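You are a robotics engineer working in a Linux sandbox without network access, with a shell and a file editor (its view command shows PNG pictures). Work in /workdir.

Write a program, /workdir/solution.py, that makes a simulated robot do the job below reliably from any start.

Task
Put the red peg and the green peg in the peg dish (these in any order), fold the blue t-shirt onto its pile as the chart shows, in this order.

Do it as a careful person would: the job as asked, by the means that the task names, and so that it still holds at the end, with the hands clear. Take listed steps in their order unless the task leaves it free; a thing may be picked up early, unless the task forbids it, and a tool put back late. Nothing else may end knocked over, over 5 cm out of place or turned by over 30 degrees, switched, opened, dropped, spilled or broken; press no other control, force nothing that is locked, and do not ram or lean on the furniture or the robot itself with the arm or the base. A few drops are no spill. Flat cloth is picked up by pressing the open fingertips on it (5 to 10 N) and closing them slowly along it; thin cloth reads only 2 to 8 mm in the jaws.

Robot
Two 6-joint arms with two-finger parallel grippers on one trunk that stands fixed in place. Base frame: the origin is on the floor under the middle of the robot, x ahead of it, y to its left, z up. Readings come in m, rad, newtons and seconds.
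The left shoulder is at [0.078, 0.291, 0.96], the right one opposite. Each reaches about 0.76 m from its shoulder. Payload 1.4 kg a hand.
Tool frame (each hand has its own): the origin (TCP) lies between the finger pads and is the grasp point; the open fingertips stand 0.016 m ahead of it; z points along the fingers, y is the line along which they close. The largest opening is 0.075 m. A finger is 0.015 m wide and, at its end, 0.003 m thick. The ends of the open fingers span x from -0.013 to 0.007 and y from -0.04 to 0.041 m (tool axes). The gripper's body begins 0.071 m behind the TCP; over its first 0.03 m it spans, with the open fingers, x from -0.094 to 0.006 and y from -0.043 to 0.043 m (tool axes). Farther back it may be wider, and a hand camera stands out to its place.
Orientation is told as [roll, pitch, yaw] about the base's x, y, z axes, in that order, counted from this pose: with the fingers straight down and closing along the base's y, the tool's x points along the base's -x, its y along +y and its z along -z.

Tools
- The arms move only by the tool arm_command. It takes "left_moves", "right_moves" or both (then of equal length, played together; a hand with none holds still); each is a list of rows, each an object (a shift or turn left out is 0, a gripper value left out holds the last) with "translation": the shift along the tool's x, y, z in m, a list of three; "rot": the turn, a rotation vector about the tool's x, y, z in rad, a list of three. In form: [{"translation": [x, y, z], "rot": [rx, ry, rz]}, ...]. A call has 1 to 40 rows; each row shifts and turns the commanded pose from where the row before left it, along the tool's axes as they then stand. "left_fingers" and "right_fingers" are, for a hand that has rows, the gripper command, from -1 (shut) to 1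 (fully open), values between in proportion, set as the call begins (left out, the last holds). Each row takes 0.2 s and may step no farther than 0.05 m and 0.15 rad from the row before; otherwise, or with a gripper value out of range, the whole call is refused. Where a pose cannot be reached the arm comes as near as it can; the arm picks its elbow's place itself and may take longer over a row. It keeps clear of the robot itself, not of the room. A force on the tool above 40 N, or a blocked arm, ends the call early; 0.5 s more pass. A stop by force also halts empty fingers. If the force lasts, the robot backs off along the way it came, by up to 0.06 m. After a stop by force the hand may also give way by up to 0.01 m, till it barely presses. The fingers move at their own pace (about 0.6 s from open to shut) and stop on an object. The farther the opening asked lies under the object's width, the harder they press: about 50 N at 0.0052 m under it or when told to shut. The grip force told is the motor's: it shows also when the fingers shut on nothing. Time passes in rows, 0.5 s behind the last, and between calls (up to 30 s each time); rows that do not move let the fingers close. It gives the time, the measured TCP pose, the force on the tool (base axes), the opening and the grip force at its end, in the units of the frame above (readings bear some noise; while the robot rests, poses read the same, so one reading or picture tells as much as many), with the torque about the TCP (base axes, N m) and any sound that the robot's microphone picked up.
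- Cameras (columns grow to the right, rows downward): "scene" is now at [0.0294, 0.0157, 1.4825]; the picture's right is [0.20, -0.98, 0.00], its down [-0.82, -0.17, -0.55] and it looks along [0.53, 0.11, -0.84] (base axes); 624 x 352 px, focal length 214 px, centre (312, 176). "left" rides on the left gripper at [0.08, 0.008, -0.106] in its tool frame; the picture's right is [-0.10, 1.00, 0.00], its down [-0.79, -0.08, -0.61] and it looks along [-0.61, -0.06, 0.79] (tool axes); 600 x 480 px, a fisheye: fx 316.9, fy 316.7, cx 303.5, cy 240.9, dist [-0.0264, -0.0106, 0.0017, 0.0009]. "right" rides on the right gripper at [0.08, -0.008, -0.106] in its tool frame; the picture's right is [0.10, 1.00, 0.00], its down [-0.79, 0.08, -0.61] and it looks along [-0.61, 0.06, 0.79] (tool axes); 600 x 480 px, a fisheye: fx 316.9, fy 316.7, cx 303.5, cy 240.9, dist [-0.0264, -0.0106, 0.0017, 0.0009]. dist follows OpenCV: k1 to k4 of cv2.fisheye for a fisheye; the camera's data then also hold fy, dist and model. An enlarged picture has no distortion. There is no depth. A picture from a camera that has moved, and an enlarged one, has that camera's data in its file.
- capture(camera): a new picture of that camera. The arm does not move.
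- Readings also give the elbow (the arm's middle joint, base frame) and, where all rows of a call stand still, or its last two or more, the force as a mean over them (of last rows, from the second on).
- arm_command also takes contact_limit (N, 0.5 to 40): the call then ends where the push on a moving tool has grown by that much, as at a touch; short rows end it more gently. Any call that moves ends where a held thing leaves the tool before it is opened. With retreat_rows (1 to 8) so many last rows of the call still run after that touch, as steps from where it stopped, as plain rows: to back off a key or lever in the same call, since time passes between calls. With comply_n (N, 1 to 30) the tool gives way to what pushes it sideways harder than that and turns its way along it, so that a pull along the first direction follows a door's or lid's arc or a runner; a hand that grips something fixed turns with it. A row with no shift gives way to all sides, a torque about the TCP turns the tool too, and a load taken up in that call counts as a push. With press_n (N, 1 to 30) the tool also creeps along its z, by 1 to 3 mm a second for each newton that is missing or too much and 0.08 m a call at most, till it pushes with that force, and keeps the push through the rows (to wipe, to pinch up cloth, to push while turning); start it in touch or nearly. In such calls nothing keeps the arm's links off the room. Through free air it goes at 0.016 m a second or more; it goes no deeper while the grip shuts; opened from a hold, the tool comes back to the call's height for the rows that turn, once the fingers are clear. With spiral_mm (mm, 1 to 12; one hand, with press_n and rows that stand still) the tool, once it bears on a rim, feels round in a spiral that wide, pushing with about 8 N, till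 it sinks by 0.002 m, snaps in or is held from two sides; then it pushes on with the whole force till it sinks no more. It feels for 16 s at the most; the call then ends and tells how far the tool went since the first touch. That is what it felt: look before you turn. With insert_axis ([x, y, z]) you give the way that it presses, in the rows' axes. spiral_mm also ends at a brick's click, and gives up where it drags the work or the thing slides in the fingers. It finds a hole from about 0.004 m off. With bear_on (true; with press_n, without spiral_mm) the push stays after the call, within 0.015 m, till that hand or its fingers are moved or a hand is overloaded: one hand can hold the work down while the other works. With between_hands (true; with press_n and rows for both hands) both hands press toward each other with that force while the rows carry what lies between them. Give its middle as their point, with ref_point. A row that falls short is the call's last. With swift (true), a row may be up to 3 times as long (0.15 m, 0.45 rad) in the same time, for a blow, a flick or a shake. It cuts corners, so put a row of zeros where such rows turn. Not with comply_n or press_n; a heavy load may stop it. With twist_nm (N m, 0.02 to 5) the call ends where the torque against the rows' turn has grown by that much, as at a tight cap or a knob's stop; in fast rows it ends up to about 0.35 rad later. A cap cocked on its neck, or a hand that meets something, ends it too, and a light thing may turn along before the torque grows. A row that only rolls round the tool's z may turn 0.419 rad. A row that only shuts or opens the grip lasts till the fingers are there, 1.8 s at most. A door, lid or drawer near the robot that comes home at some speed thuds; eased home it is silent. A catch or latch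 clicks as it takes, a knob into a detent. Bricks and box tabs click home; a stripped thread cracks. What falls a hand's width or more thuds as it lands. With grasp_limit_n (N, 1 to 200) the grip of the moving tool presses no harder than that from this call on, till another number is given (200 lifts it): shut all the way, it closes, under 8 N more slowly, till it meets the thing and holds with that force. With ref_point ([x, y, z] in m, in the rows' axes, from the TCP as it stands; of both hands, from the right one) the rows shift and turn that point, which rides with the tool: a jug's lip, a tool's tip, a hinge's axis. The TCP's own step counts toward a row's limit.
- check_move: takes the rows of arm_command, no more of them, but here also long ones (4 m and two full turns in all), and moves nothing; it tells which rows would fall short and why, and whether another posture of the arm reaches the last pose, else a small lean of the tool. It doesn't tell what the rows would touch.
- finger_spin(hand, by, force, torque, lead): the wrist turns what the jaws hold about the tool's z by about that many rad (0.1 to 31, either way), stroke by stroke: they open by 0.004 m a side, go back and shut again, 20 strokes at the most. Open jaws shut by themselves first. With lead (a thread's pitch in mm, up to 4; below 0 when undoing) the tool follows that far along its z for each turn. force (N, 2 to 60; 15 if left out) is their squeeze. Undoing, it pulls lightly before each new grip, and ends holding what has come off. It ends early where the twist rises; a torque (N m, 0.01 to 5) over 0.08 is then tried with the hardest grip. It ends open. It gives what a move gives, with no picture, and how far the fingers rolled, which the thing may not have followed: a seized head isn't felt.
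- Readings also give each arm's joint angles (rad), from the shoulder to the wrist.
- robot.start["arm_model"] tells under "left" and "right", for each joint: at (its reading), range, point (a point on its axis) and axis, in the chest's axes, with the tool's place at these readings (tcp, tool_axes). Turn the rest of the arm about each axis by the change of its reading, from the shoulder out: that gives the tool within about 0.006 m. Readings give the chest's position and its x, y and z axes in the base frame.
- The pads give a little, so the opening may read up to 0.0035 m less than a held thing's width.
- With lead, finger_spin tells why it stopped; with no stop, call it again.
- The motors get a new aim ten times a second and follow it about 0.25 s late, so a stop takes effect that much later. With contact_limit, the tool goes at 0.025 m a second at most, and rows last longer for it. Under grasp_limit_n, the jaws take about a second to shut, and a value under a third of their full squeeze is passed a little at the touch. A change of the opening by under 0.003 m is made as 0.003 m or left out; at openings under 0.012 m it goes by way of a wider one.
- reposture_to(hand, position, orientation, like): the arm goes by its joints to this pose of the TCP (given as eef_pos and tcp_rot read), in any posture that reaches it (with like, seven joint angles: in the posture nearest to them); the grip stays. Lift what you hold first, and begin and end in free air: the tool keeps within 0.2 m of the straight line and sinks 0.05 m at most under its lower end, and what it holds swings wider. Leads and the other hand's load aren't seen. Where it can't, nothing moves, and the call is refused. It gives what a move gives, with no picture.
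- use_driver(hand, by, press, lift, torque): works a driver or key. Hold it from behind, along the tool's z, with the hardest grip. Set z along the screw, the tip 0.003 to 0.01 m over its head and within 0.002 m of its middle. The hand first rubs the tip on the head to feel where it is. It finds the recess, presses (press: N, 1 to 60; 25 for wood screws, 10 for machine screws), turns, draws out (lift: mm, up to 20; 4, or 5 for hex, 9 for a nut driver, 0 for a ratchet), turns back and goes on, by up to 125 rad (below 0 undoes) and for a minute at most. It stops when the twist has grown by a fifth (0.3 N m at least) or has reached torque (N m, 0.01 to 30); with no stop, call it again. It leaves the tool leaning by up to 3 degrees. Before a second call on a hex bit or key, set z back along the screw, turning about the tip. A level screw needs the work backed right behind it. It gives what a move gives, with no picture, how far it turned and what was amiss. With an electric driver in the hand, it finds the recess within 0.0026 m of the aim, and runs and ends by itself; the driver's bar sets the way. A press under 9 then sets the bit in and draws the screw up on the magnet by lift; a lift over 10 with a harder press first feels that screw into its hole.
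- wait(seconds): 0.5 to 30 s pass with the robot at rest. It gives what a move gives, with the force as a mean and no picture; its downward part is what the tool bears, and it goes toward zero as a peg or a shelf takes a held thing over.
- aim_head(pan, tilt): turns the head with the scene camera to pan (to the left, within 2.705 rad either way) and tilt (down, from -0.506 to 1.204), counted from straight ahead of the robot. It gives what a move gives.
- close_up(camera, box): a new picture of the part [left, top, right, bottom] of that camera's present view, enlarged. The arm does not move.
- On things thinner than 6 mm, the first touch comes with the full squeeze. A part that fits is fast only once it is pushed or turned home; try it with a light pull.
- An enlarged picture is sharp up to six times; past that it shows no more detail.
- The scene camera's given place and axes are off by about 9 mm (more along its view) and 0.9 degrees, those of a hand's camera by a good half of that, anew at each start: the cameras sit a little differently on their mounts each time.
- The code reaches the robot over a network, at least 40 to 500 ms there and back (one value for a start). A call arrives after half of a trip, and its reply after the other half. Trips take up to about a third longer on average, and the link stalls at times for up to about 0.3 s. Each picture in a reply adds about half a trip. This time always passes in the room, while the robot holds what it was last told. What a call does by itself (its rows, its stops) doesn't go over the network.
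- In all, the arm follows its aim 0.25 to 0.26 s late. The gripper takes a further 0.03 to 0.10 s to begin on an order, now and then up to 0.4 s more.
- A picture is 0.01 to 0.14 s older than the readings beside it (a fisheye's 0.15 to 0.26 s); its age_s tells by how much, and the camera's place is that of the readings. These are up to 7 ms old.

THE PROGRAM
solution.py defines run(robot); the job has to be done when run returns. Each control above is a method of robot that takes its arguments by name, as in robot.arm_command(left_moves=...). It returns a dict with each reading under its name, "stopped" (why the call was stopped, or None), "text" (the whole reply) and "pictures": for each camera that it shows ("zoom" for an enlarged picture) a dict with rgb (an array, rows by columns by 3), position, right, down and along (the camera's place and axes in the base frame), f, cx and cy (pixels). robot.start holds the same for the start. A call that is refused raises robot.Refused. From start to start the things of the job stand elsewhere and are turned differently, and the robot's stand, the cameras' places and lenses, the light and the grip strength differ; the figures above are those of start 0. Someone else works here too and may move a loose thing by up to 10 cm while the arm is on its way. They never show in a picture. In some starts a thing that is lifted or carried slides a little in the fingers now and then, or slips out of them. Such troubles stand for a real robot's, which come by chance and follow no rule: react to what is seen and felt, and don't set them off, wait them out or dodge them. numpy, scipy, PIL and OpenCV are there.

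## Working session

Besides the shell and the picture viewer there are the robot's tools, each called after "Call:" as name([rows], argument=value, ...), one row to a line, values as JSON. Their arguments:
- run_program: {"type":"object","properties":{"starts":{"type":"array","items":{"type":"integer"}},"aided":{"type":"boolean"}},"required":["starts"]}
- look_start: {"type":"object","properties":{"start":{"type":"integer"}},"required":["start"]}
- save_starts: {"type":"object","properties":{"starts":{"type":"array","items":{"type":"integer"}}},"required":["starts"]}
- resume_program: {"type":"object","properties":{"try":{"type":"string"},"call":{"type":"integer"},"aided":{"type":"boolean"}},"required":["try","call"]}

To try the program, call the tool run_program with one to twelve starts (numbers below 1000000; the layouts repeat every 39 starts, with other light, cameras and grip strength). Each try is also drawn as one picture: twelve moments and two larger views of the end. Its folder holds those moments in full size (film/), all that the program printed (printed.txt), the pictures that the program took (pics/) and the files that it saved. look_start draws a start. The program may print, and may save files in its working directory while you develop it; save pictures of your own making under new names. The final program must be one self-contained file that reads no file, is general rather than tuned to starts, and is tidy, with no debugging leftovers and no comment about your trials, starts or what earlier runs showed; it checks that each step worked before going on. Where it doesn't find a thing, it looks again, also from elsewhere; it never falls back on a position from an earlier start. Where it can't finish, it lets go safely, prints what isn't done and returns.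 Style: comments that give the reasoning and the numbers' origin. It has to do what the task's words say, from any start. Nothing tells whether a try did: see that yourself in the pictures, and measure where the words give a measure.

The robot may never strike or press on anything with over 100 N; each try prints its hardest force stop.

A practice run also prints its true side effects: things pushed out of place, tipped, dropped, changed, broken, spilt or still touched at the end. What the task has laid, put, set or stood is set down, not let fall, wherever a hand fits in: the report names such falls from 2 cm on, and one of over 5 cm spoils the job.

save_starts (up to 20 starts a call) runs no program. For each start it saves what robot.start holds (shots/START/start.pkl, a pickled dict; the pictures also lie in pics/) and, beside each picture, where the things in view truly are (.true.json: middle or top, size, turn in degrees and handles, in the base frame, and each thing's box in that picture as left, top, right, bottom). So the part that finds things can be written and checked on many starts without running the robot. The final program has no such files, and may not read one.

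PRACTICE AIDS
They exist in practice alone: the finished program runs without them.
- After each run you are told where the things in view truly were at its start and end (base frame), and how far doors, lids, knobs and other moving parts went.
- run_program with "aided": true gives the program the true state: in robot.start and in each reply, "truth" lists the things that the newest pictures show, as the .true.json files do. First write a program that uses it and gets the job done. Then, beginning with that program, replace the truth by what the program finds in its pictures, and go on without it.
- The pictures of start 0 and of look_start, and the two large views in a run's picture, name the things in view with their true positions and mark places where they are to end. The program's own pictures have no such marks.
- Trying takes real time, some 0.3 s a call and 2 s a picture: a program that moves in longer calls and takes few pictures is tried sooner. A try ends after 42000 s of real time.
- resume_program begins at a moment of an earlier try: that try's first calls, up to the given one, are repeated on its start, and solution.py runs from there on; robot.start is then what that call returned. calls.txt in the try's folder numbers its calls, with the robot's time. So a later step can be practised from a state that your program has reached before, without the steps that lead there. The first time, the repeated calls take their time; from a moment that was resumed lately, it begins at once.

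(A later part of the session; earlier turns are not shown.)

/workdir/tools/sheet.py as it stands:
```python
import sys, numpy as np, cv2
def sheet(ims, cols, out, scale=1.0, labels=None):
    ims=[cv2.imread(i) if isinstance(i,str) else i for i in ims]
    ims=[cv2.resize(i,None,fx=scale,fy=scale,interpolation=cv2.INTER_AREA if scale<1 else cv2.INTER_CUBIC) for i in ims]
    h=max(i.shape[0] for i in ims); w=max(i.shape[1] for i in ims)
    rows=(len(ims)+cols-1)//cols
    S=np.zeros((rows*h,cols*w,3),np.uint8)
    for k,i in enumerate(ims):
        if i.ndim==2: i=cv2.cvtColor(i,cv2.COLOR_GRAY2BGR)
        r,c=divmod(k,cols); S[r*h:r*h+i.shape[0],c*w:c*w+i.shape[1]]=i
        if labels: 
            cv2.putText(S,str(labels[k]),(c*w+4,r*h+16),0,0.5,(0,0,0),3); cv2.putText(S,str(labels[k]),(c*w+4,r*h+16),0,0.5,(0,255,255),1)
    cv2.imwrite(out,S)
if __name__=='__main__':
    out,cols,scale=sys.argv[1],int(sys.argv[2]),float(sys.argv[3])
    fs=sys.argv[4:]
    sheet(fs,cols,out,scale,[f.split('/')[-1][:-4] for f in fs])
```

```bash
cd /workdir; cat runs/033_start64/log.txt | cut -c1-250; ls runs/033_start64 runs/033_start64/pics; cat tools/story.py | head -40
```

```text
  1 t=None cpu 0.0 real 4 capture camera=left
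  2 t=None cpu 0.0 real 3 capture camera=right
   # mount 0 [0.63  2.118 4.407]
   # mount 1 [1.595 3.049 0.917]
  3 t=286.5 cpu 0.1 real 3 aim_head pan=0.0 tilt=1.0
  4 t=None cpu 0.0 real 2 capture camera=scene
  5 t=None cpu 1.2 real 5 close_up camera=scene box=[268, 154, 442, 239]
  6 t=None cpu 0.4 real 3 close_up camera=scene box=[318, 142, 477, 289]
   # pile [ 0.399 -0.29 ] 0.7239 misfit 0.0056
  7 t=None cpu 0.5 real 3 close_up camera=scene box=[101, 134, 258, 274]
   # dish [0.441 0.458] 91.4324 misfit 0.0059
   # stage [ 0.38  -0.015] -0.0 cost 0.0254
  8 t=None cpu 0.7 real 4 close_up camera=scene box=[187, 128, 447, 270]
   # TRUE seen {'own_corners': [[0.337, 0.087, 0.759], [0.358, -0.045, 0.754], [0.406, 0.054, 0.746], [0.447, -0.035, 0.756]], 'neck': [0.334, 0.012, 0.742], 'lies_open': 0.27, 'top_z': 0.786, 'size': None, 'centre': [0.444, 0.008, 0.753], 'yaw': Non
  9 t=None cpu 0.2 real 3 close_up camera=scene box=[187, 128, 447, 270]
   # TRUE seen {'own_corners': [[0.337, 0.087, 0.759], [0.358, -0.045, 0.754], [0.406, 0.054, 0.746], [0.447, -0.035, 0.756]], 'neck': [0.334, 0.012, 0.742], 'lies_open': 0.27, 'top_z': 0.786, 'size': None, 'centre': [0.444, 0.008, 0.753], 'yaw': Non
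 10 t=None cpu 0.2 real 3 close_up camera=scene box=[318, 142, 476, 289]
   # pile [ 0.399 -0.29 ] 0.7239 misfit 0.0056
   # drag goal [ 0.389 -0.3  ] 0.7239 cost 0.0183 -> 0.0051
   # scoop 0 [0.4  0.95 0.2 ] spare 0.0706 free 0.0274 cost 0.25
   # scoop 1 [0.5 0.9 0.1] spare 0.0519 free 0.023 cost 0.3417
   # transit fault 0.0
 11 t=298.6 cpu 0.8 real 11 arm_command left_moves=13 left_fingers=0.6 right_moves=13 right_fingers=0.6 swift=True
      l p=[0.377 0.123 0.839] F=[1.1, 1.4, 2.1] w=0.0603
      r p=[ 0.384 -0.091  0.839] F=[0.9, -0.7, 2.1] w=0.0599
   # lag mm [-2. -9. 10.] [-2.  7. 11.] mrad [-26.  33.  -5.   6.  -0. -43.] [-15.  34.  -4.  -0.   9. -33.]
 12 t=None cpu 0.0 real 3 capture camera=left
 13 t=None cpu 0.0 real 3 capture camera=right
   # press fault 0.0016
 14 t=302.2 cpu 0.0 real 17 arm_command left_moves=7 right_moves=7
      l p=[0.372 0.123 0.774] F=[1.3, -0.7, 4.0] w=0.0601
      r p=[ 0.383 -0.09   0.782] F=[-1.9, -1.6, 6.3] w=0.0596
   # lag mm [  8. -19.  22.] [12. 19. 32.] mrad [-40.  35.  -5.  70.   9. -36.] [-26.  49. -11.  91.  16. -16.]
   # lead fault 0.0012
 15 t=306.3 cpu 0.0 real 110 arm_command left_moves=8 right_moves=8 contact_limit=15
      l p=[0.383 0.08  0.785] F=[0.1, 1.1, 2.6] w=0.0603
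      r p=[ 0.393 -0.052  0.791] F=[-1.7, -1.3, 2.3] w=0.0599
   # lag mm [ -6. -10.  11.] [-7.  4.  9.] mrad [-33.  38. -19.  14.  -5. -36.] [-12.  32. -29.  18.  11. -14.]
   # slid {np.int64(0): array([-0.005, -0.011,  0.012]), np.int64(1): array([-0.006,  0.005,  0.009])}
 16 t=None cpu 0.0 real 25 capture camera=left
 17 t=None cpu 0.0 real 31 capture camera=right
 18 t=309.1 cpu 0.0 real 87 arm_command left_moves=3 left_fingers=-1.0 right_moves=3 right_fingers=-1.0
      l p=[0.382 0.08  0.784] F=[-0.4, 1.0, 1.5] w=0.0032
      r p=[ 0.393 -0.051  0.79 ] F=[-1.7, -1.1, 0.5] w=0.004
   # lag mm [ -7. -10.   9.] [-7.  5.  8.] mrad [-33.  33. -20.  16.  -6. -37.] [-17.  31. -24.  12.   5. -18.]
 19 t=None cpu 0.0 real 23 capture camera=left
 20 t=None cpu 0.0 real 30 capture camera=right
   # scoop reads 0.0032 0.004
 21 t=None cpu 0.0 real 28 close_up camera=scene box=[197, 126, 417, 250]
   # TRUE scooped {'own_corners': [[0.356, 0.069, 0.772], [0.375, -0.028, 0.76], [0.409, 0.056, 0.745], [0.451, -0.032, 0.757]], 'neck': [0.335, 0.012, 0.742], 'lies_open': 0.25, 'top_z': 0.795, 'size': None, 'centre': [0.447, 0.011, 0.755], 'yaw': N
   # hung 0.1691 spread 0.1326 end [ 0.457 -0.29 ]
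   # lead fault 0.0037
 22 t=315.8 cpu 0.1 real 225 arm_command left_moves=19 right_moves=19
      l p=[ 0.261 -0.216  1.   ] F=[-2.2, 4.7, -1.6] w=0.0032
      r p=[ 0.267 -0.365  0.994] F=[0.4, 0.1, 0.2] w=0.0036
   # lag mm [-9. -0. 12.] [-4.  3. -2.] mrad [-17.  25.  11. -32.  -7.  -3.] [ 16. -12.  -8. -27.  14.  42.]
 23 t=None cpu 0.0 real 13 close_up camera=scene box=[310, 147, 530, 271]
   # TRUE package {'own_corners': [[0.251, -0.241, 1.012], [0.27, -0.311, 0.993], [0.221, -0.347, 0.868], [0.277, -0.333, 0.905]], 'neck': [0.248, -0.394, 0.92], 'lies_open': 0.14, 'top_z': 1.021, 'size': None, 'centre': [0.266, -0.318, 0.896], 'yaw'
 24 t=None cpu 0.0 real 19 capture camera=left
 25 t=None cpu 0.0 real 19 capture camera=right
   # lead fault 0.003
 26 t=320.8 cpu 0.1 real 84 arm_command left_moves=11 right_moves=11
      l p=[ 0.448 -0.219  0.829] F=[-2.9, 2.3, 1.4] w=0.0032
      r p=[ 0.452 -0.365  0.811] F=[-4.4, 3.1, 1.7] w=0.0036
   # lag mm [-10. -10.  18.] [-4.  4. -0.] mrad [-24.  45. -27.   8. -10. -11.] [ -6.  28. -52.  25.  -4.  20.]
 27 t=None cpu 0.0 real 15 close_up camera=scene box=[287, 109, 507, 233]
   # TRUE package {'own_corners': [[0.473, -0.239, 0.833], [0.49, -0.316, 0.805], [0.35, -0.32, 0.83], [0.391, -0.312, 0.797]], 'neck': [0.389, -0.378, 0.808], 'lies_open': 0.23, 'top_z': 0.85, 'size': None, 'centre': [0.375, -0.303, 0.807], 'yaw': N
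 28 t=None cpu 0.0 real 18 capture camera=left
 29 t=None cpu 0.0 real 18 capture camera=right
 30 t=324.7 cpu 0.0 real 47 arm_command left_moves=3 left_fingers=-0.2 right_moves=3 right_fingers=-0.2
      l p=[ 0.449 -0.221  0.828] F=[-3.9, 1.8, 1.2] w=0.0302
      r p=[ 0.452 -0.365  0.814] F=[-1.3, 0.5, 0.3] w=0.0295
   # lag mm [ -9. -12.  18.] [-4.  4.  3.] mrad [-24.  36. -16.  12. -10. -22.] [ -4.  25. -41.   9.   3.  13.]
   # lead fault 0.0013
 31 t=326.7 cpu 0.1 real 25 arm_command left_moves=5 right_moves=5
      l p=[ 0.44  -0.172  0.884] F=[2.3, -2.0, -1.4] w=0.0302
      r p=[ 0.448 -0.417  0.859] F=[3.1, -2.9, -1.6] w=0.0295
   # lag mm [ -8. -12.   3.] [-2.  7. -8.] mrad [-26.   5. -13.  39. -19. -25.] [-11. -16. -13.   2.   1.  18.]
 32 t=None cpu 0.0 real 3 capture camera=left
 33 t=None cpu 0.0 real 3 capture camera=right
   # transit fault 0.0
 34 t=331.1 cpu 0.1 real 6 arm_command left_moves=11 right_moves=11 swift=True
      l p=[0.157 0.465 1.04 ] F=[2.0, 0.6, 2.3] w=0.0302
      r p=[ 0.159 -0.468  1.04 ] F=[0.9, -0.4, 1.0] w=0.0295
   # lag mm [-1. -2. -0.] [-0.  3.  0.] mrad [13.  3. -2. -5. 19. 10.] [  6.  -9.   7. -17.  16.  18.]
 35 t=None cpu 0.0 real 2 close_up camera=scene box=[347, 162, 447, 253]
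   # TRUE ON PILE {'own_corners': [[0.484, -0.229, 0.804], [0.488, -0.313, 0.79], [0.347, -0.32, 0.829], [0.387, -0.312, 0.796]], 'neck': [0.385, -0.38, 0.807], 'lies_open': 0.24, 'top_z': 0.848, 'size': None, 'centre': [0.373, -0.302, 0.803], 'yaw':
   # pile was [ 0.399 -0.29 ] 0.7239
   # TRUE [('folded', [0.392, -0.293, 0.771], -90.0), ('peg di', [0.43, 0.431, 0.755], -90.0), ('folded', [0.401, -0.297, 0.75], -91.0)]
   # TRUTH {'name': 'blue t-shirt', 'centre': [0.373, -0.302, 0.803], 'corners': [[0.483, -0.199, 0.792], [0.278, -0.236, 0.801], [0.325, -0.395, 0.807], [0.49, -0.358, 0.798]], 'top_z': 0.848, 'own_corners': [[0.484, -0.229, 0.804], [0.488, -0.313, 
   # transit fault 0.0007
 36 t=335.1 cpu 0.1 real 6 arm_command left_moves=10 left_fingers=1.0 swift=True
      l p=[ 0.282 -0.115  0.89 ] F=[-0.2, -0.7, 2.0] w=0.0751
   # lag mm [-7. -7. 17.] mrad [-17.  38.  13. -29.   0. -12.]
 37 t=None cpu 0.0 real 2 capture camera=left
   # transit fault 0.0011
 38 t=338.7 cpu 0.1 real 6 arm_command left_moves=10 swift=True
      l p=[0.16  0.467 1.04 ] F=[1.5, 1.5, -0.7] w=0.0751
   # lag mm [-0. -3. -4.] mrad [-8. -9. -9. -7. -4. -7.]
   # ALL DONE
runs/033_start64:
calls.txt
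film
film.png
log.txt
pics
printed.txt
solution.py

runs/033_start64/pics:
214_left.json
214_left.png
215_right.json
215_right.png
217_scene.json
217_scene.png
218_zoom.json
218_zoom.png
219_zoom.json
219_zoom.png
220_zoom.json
220_zoom.png
221_zoom.json
221_zoom.png
222_zoom.json
222_zoom.png
223_zoom.json
223_zoom.png
225_left.json
225_left.png
226_right.json
226_right.png
230_left.json
230_left.png
231_right.json
231_right.png
233_left.json
233_left.png
234_right.json
234_right.png
235_zoom.json
235_zoom.png
237_zoom.json
237_zoom.png
238_left.json
238_left.png
239_right.json
239_right.png
242_zoom.json
242_zoom.png
243_left.json
243_left.png
244_right.json
244_right.png
247_left.json
247_left.png
248_right.json
248_right.png
250_zoom.json
250_zoom.png
252_left.json
252_left.png
# story.py out cols scale filter dirs... : zooms labelled with the note that follows
import sys,re,glob,cv2,numpy as np
out,cols,scale,flt=sys.argv[1],int(sys.argv[2]),float(sys.argv[3]),sys.argv[4]; tiles=[]
for d in sys.argv[5:]:
    L=open(d+'/log.txt').read().split('\n'); files=sorted(glob.glob(d+'/pics/*zoom.png')); k=-1; items=[]
    for i,l in enumerate(L):
        if re.match(r' *\d+ t=.* close_up',l):
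            k+=1; nx=[]
            for m in L[i+1:]:
                if re.match(r' *\d+ t=',m): break
                nx.append(m.strip('# '))
            tag=next((m.split()[1] for m in nx if m.startswith('TRUE')),'box'); more=' '.join(m for m in nx if not m.startswith(('TRUE','lead','transit','pair','lag')))
            if tag=='hung': tag='hung' if 'ROUND' in more else 'hung2'; more=L[i-1].strip('# ')[4:].replace('median','m').replace('spread','s'); more=re.sub(r'low quarter \S+','',more)
            if tag=='seen': tag='lie' if 'lie:' in more else 'strip' if 'box' in more else 'pick'
            more=more.replace('lie: misfit','').replace('ROUND neighbour','')
            if k<len(files): items.append((files[k],tag,more))
    for f,tag,more in items:
        if not re.fullmatch(flt,tag): continue
        im=cv2.imread(f); im=cv2.resize(im,(int(624*scale),int(352*scale)),interpolation=cv2.INTER_AREA)
        t=f"{d.split('start')[-1]}:{f[-12:-9]} {tag} {more[:30]}"
        for c,w in (((0,0,0),3),((0,255,255),1)): cv2.putText(im,t,(2,12),0,0.38,c,w)
        tiles.append(im)
while len(tiles)%cols: tiles.append(0*tiles[0])
cv2.imwrite(out,np.vstack([np.hstack(tiles[k:k+cols]) for k in range(0,len(tiles),cols)])); print(len(tiles))
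```

View /workdir/runs/033_start64/film.png

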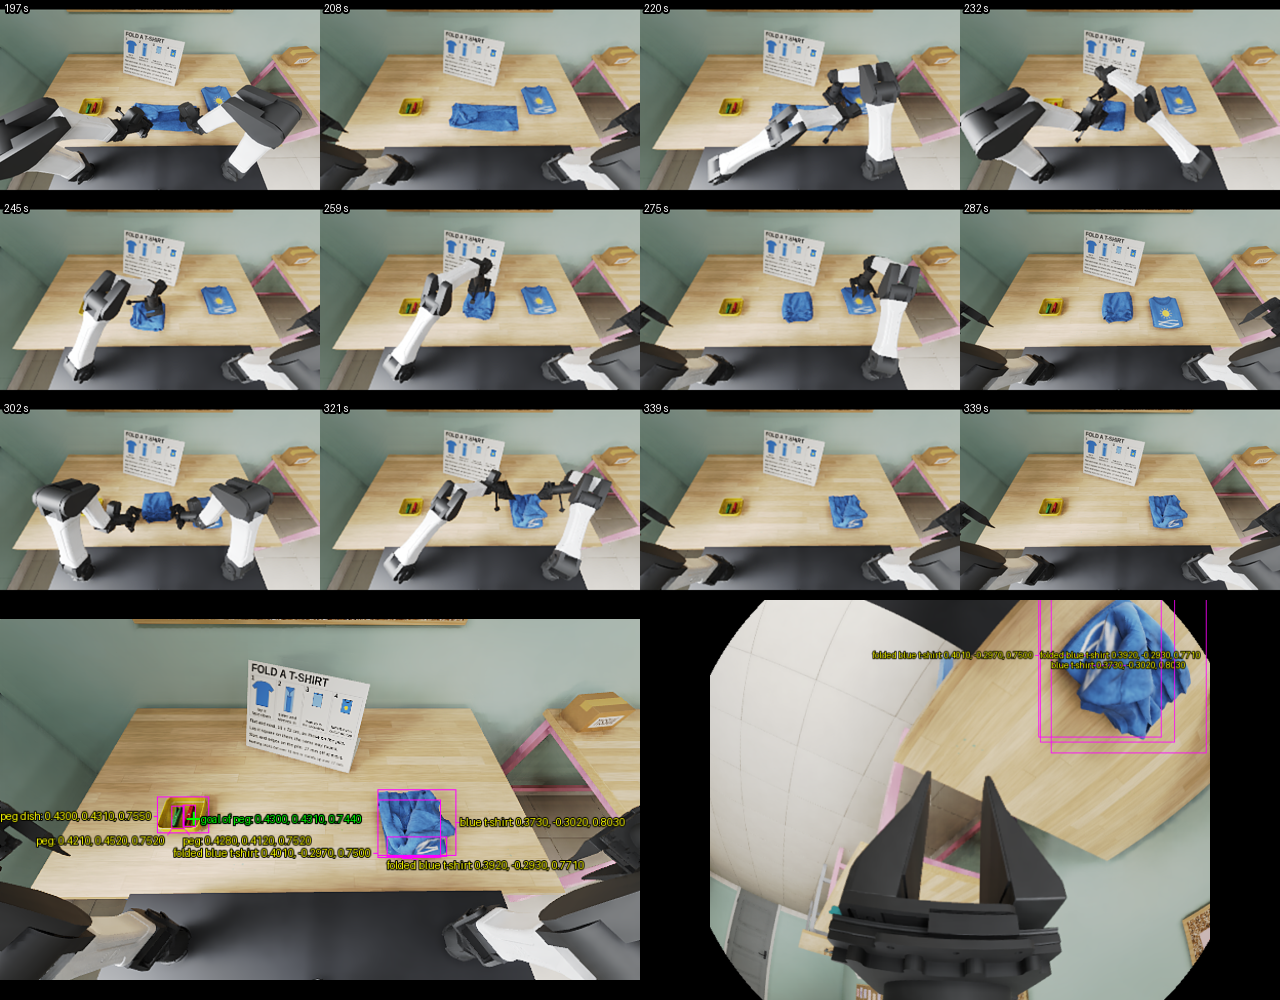

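```bash
cd /workdir; P=runs/033_start64/pics; python tools/sheet.py view/a.png 3 0.72 $P/222_zoom.png $P/225_left.png $P/226_right.png $P/235_zoom.png $P/230_left.png $P/231_right.png $P/237_zoom.png $P/233_left.png $P/234_right.png
```

```text
(no output)
```

View /workdir/view/a.png

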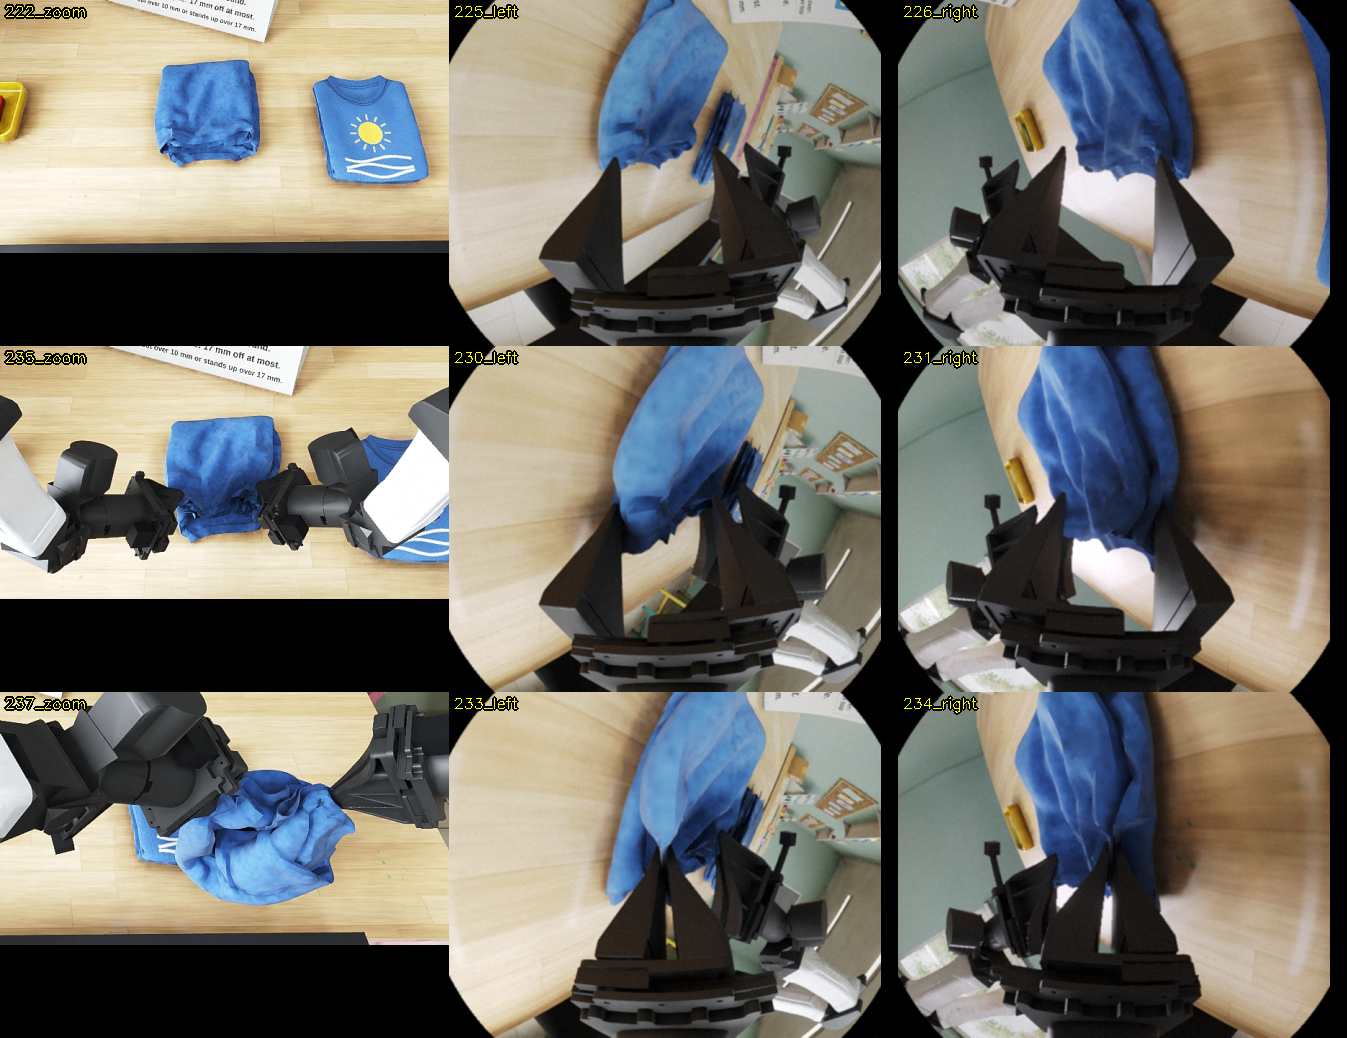

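```bash
cd /workdir; cat p/b_kin.py p/c_plan.py; cat /tmp/fl3.py; cat tools/dev.py
```

```text
# ---------------------------------------------------------------- kinematics
# The lengths and ranges are those of robot.start["arm_model"], in closed form: a waist,
# three parallel pitch joints, a sideways lean and a roll whose axis misses the fingers.
# All places of a hand in this program are those of its tip, the middle between the fingertips.
SIDE = np.array([1.0, -1.0])
WAIST = np.array([[0.06, 0.3, 0.96], [0.06, -0.3, 0.96]])
SHOULDER, UPPER_ARM, FOREARM, WRIST, ELBOW_ZERO = 0.02, 0.264, 0.2523, 0.0739, 0.2401
TIP = 0.016                                                    # fingertips ahead of the TCP
WRIST_TO_TIP = np.array([0.044, 0.0, 0.1664 + TIP])
# The ranges less 0.06 rad for corrections; the elbow also stays 0.3 rad short of straight.
JOINT_MIN = np.array([-2.52, -1.47, ELBOW_ZERO + 0.3, -1.47, 0.1, -2.0])
JOINT_MAX = np.array([2.95, 2.0, 2.99, 1.47, 3.04, 2.0])
STIFFNESS = np.array([80.0, 80.0, 80.0, 10.0, 10.0, 10.0])    # N m/rad, torque over lag
DOWN = np.diag([-1.0, 1.0, -1.0])                              # tool axes at roll = pitch = yaw = 0
FULL_OPENING = 0.075
# Balls that cover an arm: a place, the radius toward the room (below zero if it does not count
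# there), and that toward the other arm, which also covers what check_move keeps apart.
# First fingers, body, wrist and hand camera, as x, y, z in tool axes.
TOOL_BALLS = np.array(
    [[0, 0, 0, 0.014, 0.022], [-0.008, 0, -0.025, 0.025, 0.031], [-0.025, 0, -0.05, 0.035, 0.032]]
    + [[x, side * y, z, *radii] for side in SIDE for x, y, z, *radii in (
        [-0.078, 0.028, -0.085, 0.022, 0.022], [-0.044, 0.028, -0.085, 0.022, 0.022],
        [-0.01, 0.028, -0.085, 0.022, 0.022], [-0.114, 0.075, -0.073, -0.03, -0.008])]
    + [[-0.044, 0, -0.125, 0.034, 0.034], [-0.044, 0, -0.166, 0.038, 0.038],
       [0.08, 0, -0.106, 0.018, 0.022], [0.035, 0, -0.12, 0.018, 0.018]]) - [0, 0, TIP, 0, 0]
# Then the wrist's motor and the forearm, along and across their links.
WRIST_BALLS = np.array([[-0.023, -0.083, -0.03, 0.028], [0.027, -0.076, -0.03, 0.028]])
FOREARM_BALLS = np.array([[0, 0, 0.04, 0.052], [0.063, 0, 0.04, 0.042], [0.126, 0, 0.04, 0.036],
                          [0.189, 0, 0.04, 0.036], [0.252, 0, 0.04, 0.049], [0.041, -0.063, -0.03, 0.069]])
RADII, ARM_RADII = np.vstack([balls[:, -2:] for balls in (TOOL_BALLS, WRIST_BALLS, FOREARM_BALLS)]).T


def forward(hand, q):
    """Tip, tool axes and ball centres for joint angles; hand may be an array of hands."""
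    side = SIDE[hand][..., None]
    waist, shoulder, elbow, pitch, lean, roll = np.moveaxis(q, -1, 0)[..., None]
    out = at_height(heading(-(side * waist)[..., 0]), 0.0)

    def link(angle):
        return np.sin(angle) * out + np.cos(angle) * UP

    pitch, lean, roll = shoulder + elbow + pitch, side * (lean - np.pi / 2), -side * roll
    first = WAIST[hand] + SHOULDER * out + UPPER_ARM * link(shoulder)
    forearm = [link(shoulder + elbow - ELBOW_ZERO + turn) for turn in (0, np.pi / 2)]
    ahead, aside, back = link(pitch), at_height(across(out), 0.0), link(pitch + np.pi / 2)
    z = np.cos(lean) * ahead + np.sin(lean) * aside
    y = np.cos(lean) * aside - np.sin(lean) * ahead
    axes = np.stack([np.cos(roll) * back + np.sin(roll) * y,
                     np.cos(roll) * y - np.sin(roll) * back, z], -1)
    wrist = first + FOREARM * forearm[0] + WRIST * ahead
    tip = wrist + axes @ WRIST_TO_TIP
    balls = np.concatenate([tip[..., None, :] + TOOL_BALLS[:, :3] @ np.swapaxes(axes, -1, -2),
                            wrist[..., None, :] + WRIST_BALLS[:, :2] @ np.stack([z, back], -2),
                            first[..., None, :] + FOREARM_BALLS[:, :2] @ np.stack(forearm, -2)], -2)
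    return tip, axes, balls


def inverse(hand, tip, axes):
    """Joint angles for tool poses; a pose beyond reach gives a straight elbow."""
    side, wrist = SIDE[hand], tip - axes @ WRIST_TO_TIP - WAIST[hand]
    azimuth, x, z = bearing(wrist), axes[..., 0], axes[..., 2]
    out = at_height(heading(azimuth), 0.0)
    pitch = wrap(np.arctan2(np.sum(z * out, -1), z[..., 2]) - 2.0) + 2.0
    lean = np.arcsin(np.clip(np.sum(z * np.cross(UP, out), -1), -1, 1))
    back = np.cos(pitch)[..., None] * out - np.sin(pitch)[..., None] * UP
    roll = np.arctan2(np.sum(x * np.cross(z, back), -1), np.sum(x * back, -1))
    far = length(wrist[..., :2]) - SHOULDER - WRIST * np.sin(pitch)
    high = wrist[..., 2] - WRIST * np.cos(pitch)
    bend = np.arccos(np.clip((far ** 2 + high ** 2 - UPPER_ARM ** 2 - FOREARM ** 2)
                             / (2 * UPPER_ARM * FOREARM), -1, 1))
    shoulder = np.arctan2(far, high) - np.arctan2(FOREARM * np.sin(bend),
                                                  UPPER_ARM + FOREARM * np.cos(bend))
    elbow = bend + ELBOW_ZERO
    return np.stack([-side * azimuth, shoulder, elbow, pitch - shoulder - elbow,
                     np.pi / 2 + side * lean, -side * roll], -1)


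def tool_axes(yaw, tilt):
    """Fingers down, closing across the direction yaw, their tips tilted toward it."""
    yaw, tilt = np.broadcast_arrays(yaw, tilt)
    toward = at_height(heading(yaw), 0.0)
    y = np.cross(UP, toward)
    z = np.sin(tilt)[..., None] * toward - np.cos(tilt)[..., None] * UP
    return np.stack([np.cross(y, z), y, z], -1)


def turned(axes, angle):
    return Rotation.from_rotvec(angle * UP).as_matrix() @ axes


def leaned(axes, lean):
    """Tool axes turned so that the wrist moves toward a level vector, by its length in rad."""
    return Rotation.from_rotvec(at_height(across(lean), 0.0)).as_matrix() @ axes


def pressing(hand, q, force):
    """The joint command that makes the soft arm at q push straight down with that force."""
    probes = forward(hand, q + 1e-4 * np.vstack([np.zeros(6), np.eye(6)]))[0][:, 2]
    return q - force * (probes[1:] - probes[0]) / 1e-4 / STIFFNESS


# ---------------------------------------------------------------- maps and motion planning
CELL = 0.002                                     # side of a map cell, m
MAP_ORIGIN, MAP_SHAPE = np.array([-0.1, -0.9]), (550, 900)     # rows along x, columns along y
MAP_POINTS = MAP_ORIGIN + CELL * np.stack(np.indices(MAP_SHAPE), -1)
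# The trunk's shoulder plate, with the 0.017 m that the robot itself keeps from it.
PLATE = np.array([[-0.3, -0.427, 0.853], [0.174, 0.427, 0.912]])
MARGIN = 0.012                                   # covers the arms' lag and reading errors
ROOMY = 0.045                                    # the clearance that is kept where it costs little
BOTH = np.array([LEFT, RIGHT])


def sample(field, xy):
    cells = np.moveaxis((np.asarray(xy)[..., :2] - MAP_ORIGIN) / CELL, -1, 0)
    flat = ndimage.map_coordinates(field, cells.reshape(2, -1), float, order=1, mode='nearest')
    return flat.reshape(cells.shape[1:])


def distance_to(mask):
    """Distance of each map cell from a region, below zero inside it."""
    outside, inside = (cv2.distanceTransform(m.astype(np.uint8), cv2.DIST_L2, 5)
                       for m in (mask == 0, mask != 0))
    return np.clip((outside - inside) * CELL, -1, 1)


def box_distance(excess):
    return length(np.maximum(excess, 0)) + np.minimum(excess.max(-1), 0)


class Room:
    """What the arms keep clear of: table, trunk, and named blocks that stand on the table."""

    def __init__(self):
        self.blocks = {}
        self.touched = ()                 # the blocks that are being worked on, and are not avoided
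        self.wider = np.zeros(2)          # further distance to keep from the room, and between the arms

    def put(self, name, mask, top):
        self.blocks[name] = (distance_to(mask), top)

    @contextlib.contextmanager
    def touching(self, *names):
        self.touched = names
        try:
            yield
        finally:
            self.touched = ()

    def clearance(self, balls):
        """Free space round each ball; the two finger balls may touch the table."""
        free = box_distance(np.abs(balls - PLATE.mean(0)) - np.ptp(PLATE, axis=0) / 2)
        free[..., 2:] = np.minimum(free[..., 2:], balls[..., 2:, 2] - TABLE)
        for name, (field, top) in self.blocks.items():
            if name not in self.touched:
                free = np.minimum(free, box_distance(np.stack([sample(field, balls), balls[..., 2] - top], -1)))
        return free - RADII


def arm_gaps(a, b):
    """Free space between each ball of one arm and each of the other."""
    square = (np.sum(a * a, -1)[..., :, None] + np.sum(b * b, -1)[..., None, :]
              - 2 * a @ np.swapaxes(b, -1, -2))
    return np.sqrt(np.maximum(square, 0)) - ARM_RADII[:, None] - ARM_RADII


def refine(room, path, fixed, points, axes, pull, twist):
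    """Bend a joint path (steps, hands, joints) toward wanted tips and axes (Gauss-Newton).

    pull and twist weigh the points and axes; what is marked fixed stays. The weights put
    joint ranges and clearance first, then the points, the axes and smoothness. Returns the
    path and its worst fault in metres: a point missed, or a ball far inside the margin.
    """
    steps = len(path)
    loose = np.repeat(~fixed.ravel(), 6)
    change = np.diff(np.eye(steps), axis=0)
    smooth = np.kron(0.03 ** 2 * change.T @ change, np.diag([1, 1, 1, 0.4, 0.4, 0.3] * 2))
    probes = 1e-4 * np.vstack([np.zeros(12), np.eye(12)]).reshape(13, 1, 2, 6)

    def errors(q, wider=room.wider):
        tip, now, balls = forward(BOTH, q)
        gaps = arm_gaps(balls[..., 0, :, :], balls[..., 1, :, :]) - wider[1] - MARGIN / 2     # both arms stray
        free = np.minimum(room.clearance(balls) - wider[0], np.stack([gaps.min(-1), gaps.min(-2)], -2))
        turn = (now - axes) * twist[..., None, None]
        return np.concatenate([pull[..., None] * (tip - points),
                               -2 * beyond(MARGIN - free) - 0.15 * beyond(ROOMY - free),
                               turn[..., 1], turn[..., 2],
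                               2 * (q - np.clip(q, JOINT_MIN, JOINT_MAX))], -1)

    def cost(q):
        return np.sum(errors(q) ** 2) + q.ravel() @ smooth @ q.ravel()

    worst, damping = cost(path), 1e-3
    for _ in range(30):
        error = errors(path + probes).reshape(13, steps, -1)
        slope = np.moveaxis(error[1:] - error[0], 0, 1) / 1e-4
        normal = smooth.copy()
        for k, block in enumerate(slope @ np.swapaxes(slope, 1, 2)):
            normal[12 * k:12 * k + 12, 12 * k:12 * k + 12] += block
        descent = -(slope @ error[0][..., None]).ravel() - smooth @ path.ravel()
        normal, before = normal[np.ix_(loose, loose)], worst
        for _ in range(7):
            trial = path.copy()
            trial.reshape(-1)[loose] += np.linalg.solve(normal + damping * np.eye(len(normal)),
                                                        descent[loose])
            if (value := cost(trial)) < worst:
                path, worst, damping = trial, value, damping / 4
                break
            damping = damping * 6 + 1e-5
        if before - worst < 0.003 * before:
            break
    path = np.where(fixed[..., None], path, np.clip(path, JOINT_MIN - 0.02, JOINT_MAX + 0.02))
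    error = errors(path, (0, 0))
    fault = np.maximum(length(error[..., :3]) * (pull >= 1), -error[..., 3:3 + len(RADII)].min(-1) / 2)
    return path, np.max(fault * ~fixed)


def plan_transit(room, start, goals, height=TABLE + 0.115):
    """A path to joint goals {hand: q} that climbs steeply and crosses above the heap."""
    end = np.array([goals.get(hand, start[hand]) for hand in BOTH])
    share = 0.5 - 0.5 * np.cos(np.linspace(0, np.pi, 14))
    path = start + share[:, None, None] * (end - start)
    points, axes, _ = forward(BOTH, path)
    ramps = [points[k, :, 2] + 3 * length((points - points[k])[..., :2]) for k in (0, -1)]
    points[..., 2] = np.maximum(points[..., 2], np.minimum(height, np.minimum(*ramps)))
    fixed = np.tile([hand not in goals for hand in BOTH], (len(path), 1))
    fixed[[0, -1]] = True
    weights = np.ones(fixed.shape)
    return refine(room, path, fixed, points, axes, 0.2 * weights, 0.01 * weights)


def plan_carry(room, start, tracks, turns=None, twist=0.012):
    """A path on which tips follow {hand: points} and keep their axes, or take on {hand: axes}."""
    steps = 1 + len(next(iter(tracks.values())))
    path = np.tile(start, (steps, 1, 1))
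    points, axes, _ = forward(BOTH, path)
    fixed = np.ones((steps, 2), bool)
    for hand, track in tracks.items():
        points[1:, hand], fixed[1:, hand] = track, False
    for hand, end in (turns or {}).items():
        if end.ndim == 2:
            turn = Rotation.from_matrix(end @ axes[0, hand].T).as_rotvec()
            end = Rotation.from_rotvec(np.linspace(0 * turn, turn, steps)[1:]).as_matrix() @ axes[0, hand]
        axes[1:, hand] = end
    weights = np.ones(fixed.shape)
    # The search ends in the nearest hollow, so it begins at the wanted poses, or else at the start.
    wanted = np.clip(np.unwrap(inverse(BOTH, points, axes), axis=0), JOINT_MIN, JOINT_MAX)
    best = refine(room, np.where(fixed[..., None], path, wanted), fixed, points, axes, weights, twist * weights)
    if best[1] > MARGIN / 2:
        best = min(best, refine(room, path, fixed, points, axes, weights, twist * weights), key=lambda plan: plan[1])
    return best


def grips(room, hand, point, closing, slack, max_tilt, spin=0.0):
    """Poses with both fingertips level at a point, best first: their costs and joints.

    closing is the wanted direction of the jaws' travel, and slack how far it may be off;
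    max_tilt is passed only where nothing else reaches.
    The wrist keeps room for a later spin about the upright.
    """
    off, flip, tilt = (a.ravel() for a in np.meshgrid(
        np.linspace(-1, 1, 15), (-0.5 * np.pi, 0.5 * np.pi), np.linspace(-1, 1, 19) * (max_tilt + 0.225)))
    axes = tool_axes(closing + off * slack + flip, tilt)
    tip = point + 0.007 * np.abs(np.sin(tilt))[:, None] * UP
    q = inverse(hand, np.stack([tip, tip + 0.04 * UP]), axes)
    spare = np.minimum(q - JOINT_MIN, JOINT_MAX - q).min((0, 2))
    free = room.clearance(forward(hand, q[0])[2]).min(-1)
    cost = (0.5 * off ** 2 + 4 * tilt ** 2 + 25 * beyond(np.abs(tilt) - max_tilt) + 0.05 * q[0, :, 5] ** 2
            + 2 * beyond(0.15 - spare) + 30 * beyond(2 * MARGIN - free) + 100 * beyond(MARGIN - free)
            + 10 * beyond(np.abs(q[0, :, 5] + SIDE[hand] * spin) - JOINT_MAX[5]))
    order = [k for k in np.argsort(cost) if spare[k] > 0 and free[k] > MARGIN / 2]
    return cost[order], q[0, order]


def shifted(hand, q, by):
    """The joints for the pose of q moved by a vector."""
    tip, axes, _ = forward(hand, q)
    return inverse(hand, tip + by, axes)


def best_pair(options, rises, wider):
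    """Of each hand's grips the cheapest two that keep the arms apart.

    That also holds when they are lifted by their rises, and when either hand trails the other upward.
    """
    if not all(len(cost) for cost, _ in options):
        return None
    costs, poses = zip(*([a[::len(a) // 130 + 1] for a in option] for option in options))
    shares = ([0, 1, 0.4, 0], [0, 1, 0, 0.4])
    balls = [forward(hand, np.stack([shifted(hand, q, share * rises[hand] * UP) for share in shares[hand]], 1))[2]
             .astype(np.float32) for hand, q in enumerate(poses)]
    gap = np.array([arm_gaps(left, balls[RIGHT]).min((1, 2, 3)) for left in balls[LEFT]]) - wider
    cost = costs[LEFT][:, None] + costs[RIGHT] + 15 * beyond(ROOMY - gap) + 100 * beyond(2 * MARGIN - gap)
    i, j = np.unravel_index(np.argmin(np.where(gap > 0, cost, np.inf)), cost.shape)
    note('pair gap', gap[i, j] + wider, 'cost', cost[i, j])  #dev
    return (poses[LEFT][i], poses[RIGHT][j]) if gap[i, j] > 0 else None


import sys; sys.path.insert(0,'/workdir/tools'); import dry; from dry import *
np.set_printoptions(precision=2,suppress=True,linewidth=200)
pc=G['plan_carry']; W=[]
def spy(room,start,tracks,turns=None,twist=0.012):
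    r=pc(room,start,tracks,turns,twist); W.append((tracks,turns,r[0])); return r
G['plan_carry']=spy
print(dry.run(int(sys.argv[1]),1,0.07,'rp'))
for tracks,turns,path in W:
    if turns is None: continue
    for h in BOTH:
        tip,ax,balls=forward(h,path[1:,h]); err=Rotation.from_matrix(np.swapaxes(turns[h],1,2)@ax).as_rotvec()
        print('hand',h); print(np.c_[path[1:,h],err,1000*length(tip-tracks[h]),tip][1::2])
# ---- development only
import time as _time, builtins as _b, pickle as _pk, traceback as _tb
np.set_printoptions(precision=3, suppress=True, linewidth=220)
_log = open('log.txt', 'w')
_T0 = _time.time(); CAP = 55; import os as _os, re as _re; START = int(_re.findall(r'\d+', _os.getcwd())[-1])
def note(*a): _b.print('   #', *[round(float(x), 4) if isinstance(x, (float, np.floating)) else x for x in a], file=_log, flush=True)
def dump(name, img): cv2.imwrite(name + '.png', img)
class Spy:
    def __init__(s, r): s.r = r; s.start = r.start; s.Refused = r.Refused; s.n = 0; s.body = None; s.truth = r.start.get('truth'); s.cpu = _time.process_time()
    def __getattr__(s, name):
        def call(**kw):
            if _time.time() - _T0 > CAP * 60: raise TimeoutError('dev cap')
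            t = _time.time(); cpu = _time.process_time() - s.cpu; r = getattr(s.r, name)(**kw); s.n += 1; s.truth = r.get('truth', s.truth)
            hs = [h for h in HANDS if h + '_moves' in kw and h + '_eef_pos' in r]
            msg = f"{s.n:3d} t={r.get('t')} cpu {cpu:.1f} real {_time.time() - t:.0f} {name} " + ' '.join(f'{k}={len(v) if "moves" in k else round(v, 2) if isinstance(v, float) else v}' for k, v in kw.items())
            for h in hs: msg += f"\n      {h[0]} p={np.array(r[h + '_eef_pos'])} F={r[h + '_contact_force']} w={r[h + '_gripper_width']}"
            for l in r['text'].split('\n'):
                if l and not l.startswith(('t:', 'chest', 'head', 'left_', 'right_', 'left joints allow', 'right joints allow', 'stops so far')) and name not in ('capture', 'close_up'): msg += '\n      !! ' + l[:600]
            _b.print(msg, file=_log, flush=True); s.cpu = _time.process_time(); return r
        return call
def true(body, name='blue t-shirt'):
    return next((t for t in body.robot.truth or [] if t['name'] == name and 'centre' in t), None)
_send0 = Body._send
def _send1(s, path, hands, opening, **o):
    ok = _send0(s, path, hands, opening, **o)
    note('lag mm', *[((s.pose(h)[0] - forward(h, s.aim[h])[0]) * 1000).round(0) for h in hands], 'mrad', *[((s.aim[h] - s.joints()[h]) * 1000).round(0) for h in hands]); return ok
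Body._send = _send1
_run = run
def run(robot):
    try: main(Spy(robot))
    except Exception: note(_tb.format_exc())
def look(body, tag):
    p = np.array([body.tip(h) for h in BOTH if np.abs(body.aim[h] - PARK[h]).max() > 0.2]); m = p.mean(0)
    c = body.wide.pixels(m - UP * max(m[2] - TABLE - 0.04, 0) / 2 + [0.04, 0, 0]); r = np.array([110, 62]) * (1.4 if m[2] > 1.05 else 1.0)
    body.robot.close_up(camera='scene', box=np.clip([c - r, c + r], 0, [624, 352]).astype(int).ravel().tolist()); tell(body, tag)
def tell(body, tag):
    t = true(body); note('TRUE', tag, t and {k: t.get(k) for k in ('own_corners', 'neck', 'lies_open', 'top_z', 'size', 'centre', 'yaw')}, 'tips', body.tip(0), body.tip(1))
PEEK = False
def peek(body, hands):
    if PEEK:
        for h in hands: body.robot.capture(camera=HANDS[h])
def resumed(robot):
    robot.start = dict(robot.start); robot.start['pictures'] = {h: robot.capture(camera=h)['pictures'][h] for h in HANDS}
    return Body(robot)
def slabs(body): note('TRUE', [(t['name'][:6], t['centre'], t.get('yaw', t.get('turn_deg'))) for t in body.robot.truth or [] if t['name'] in ('folded blue t-shirt', 'peg dish') and 'centre' in t])
```

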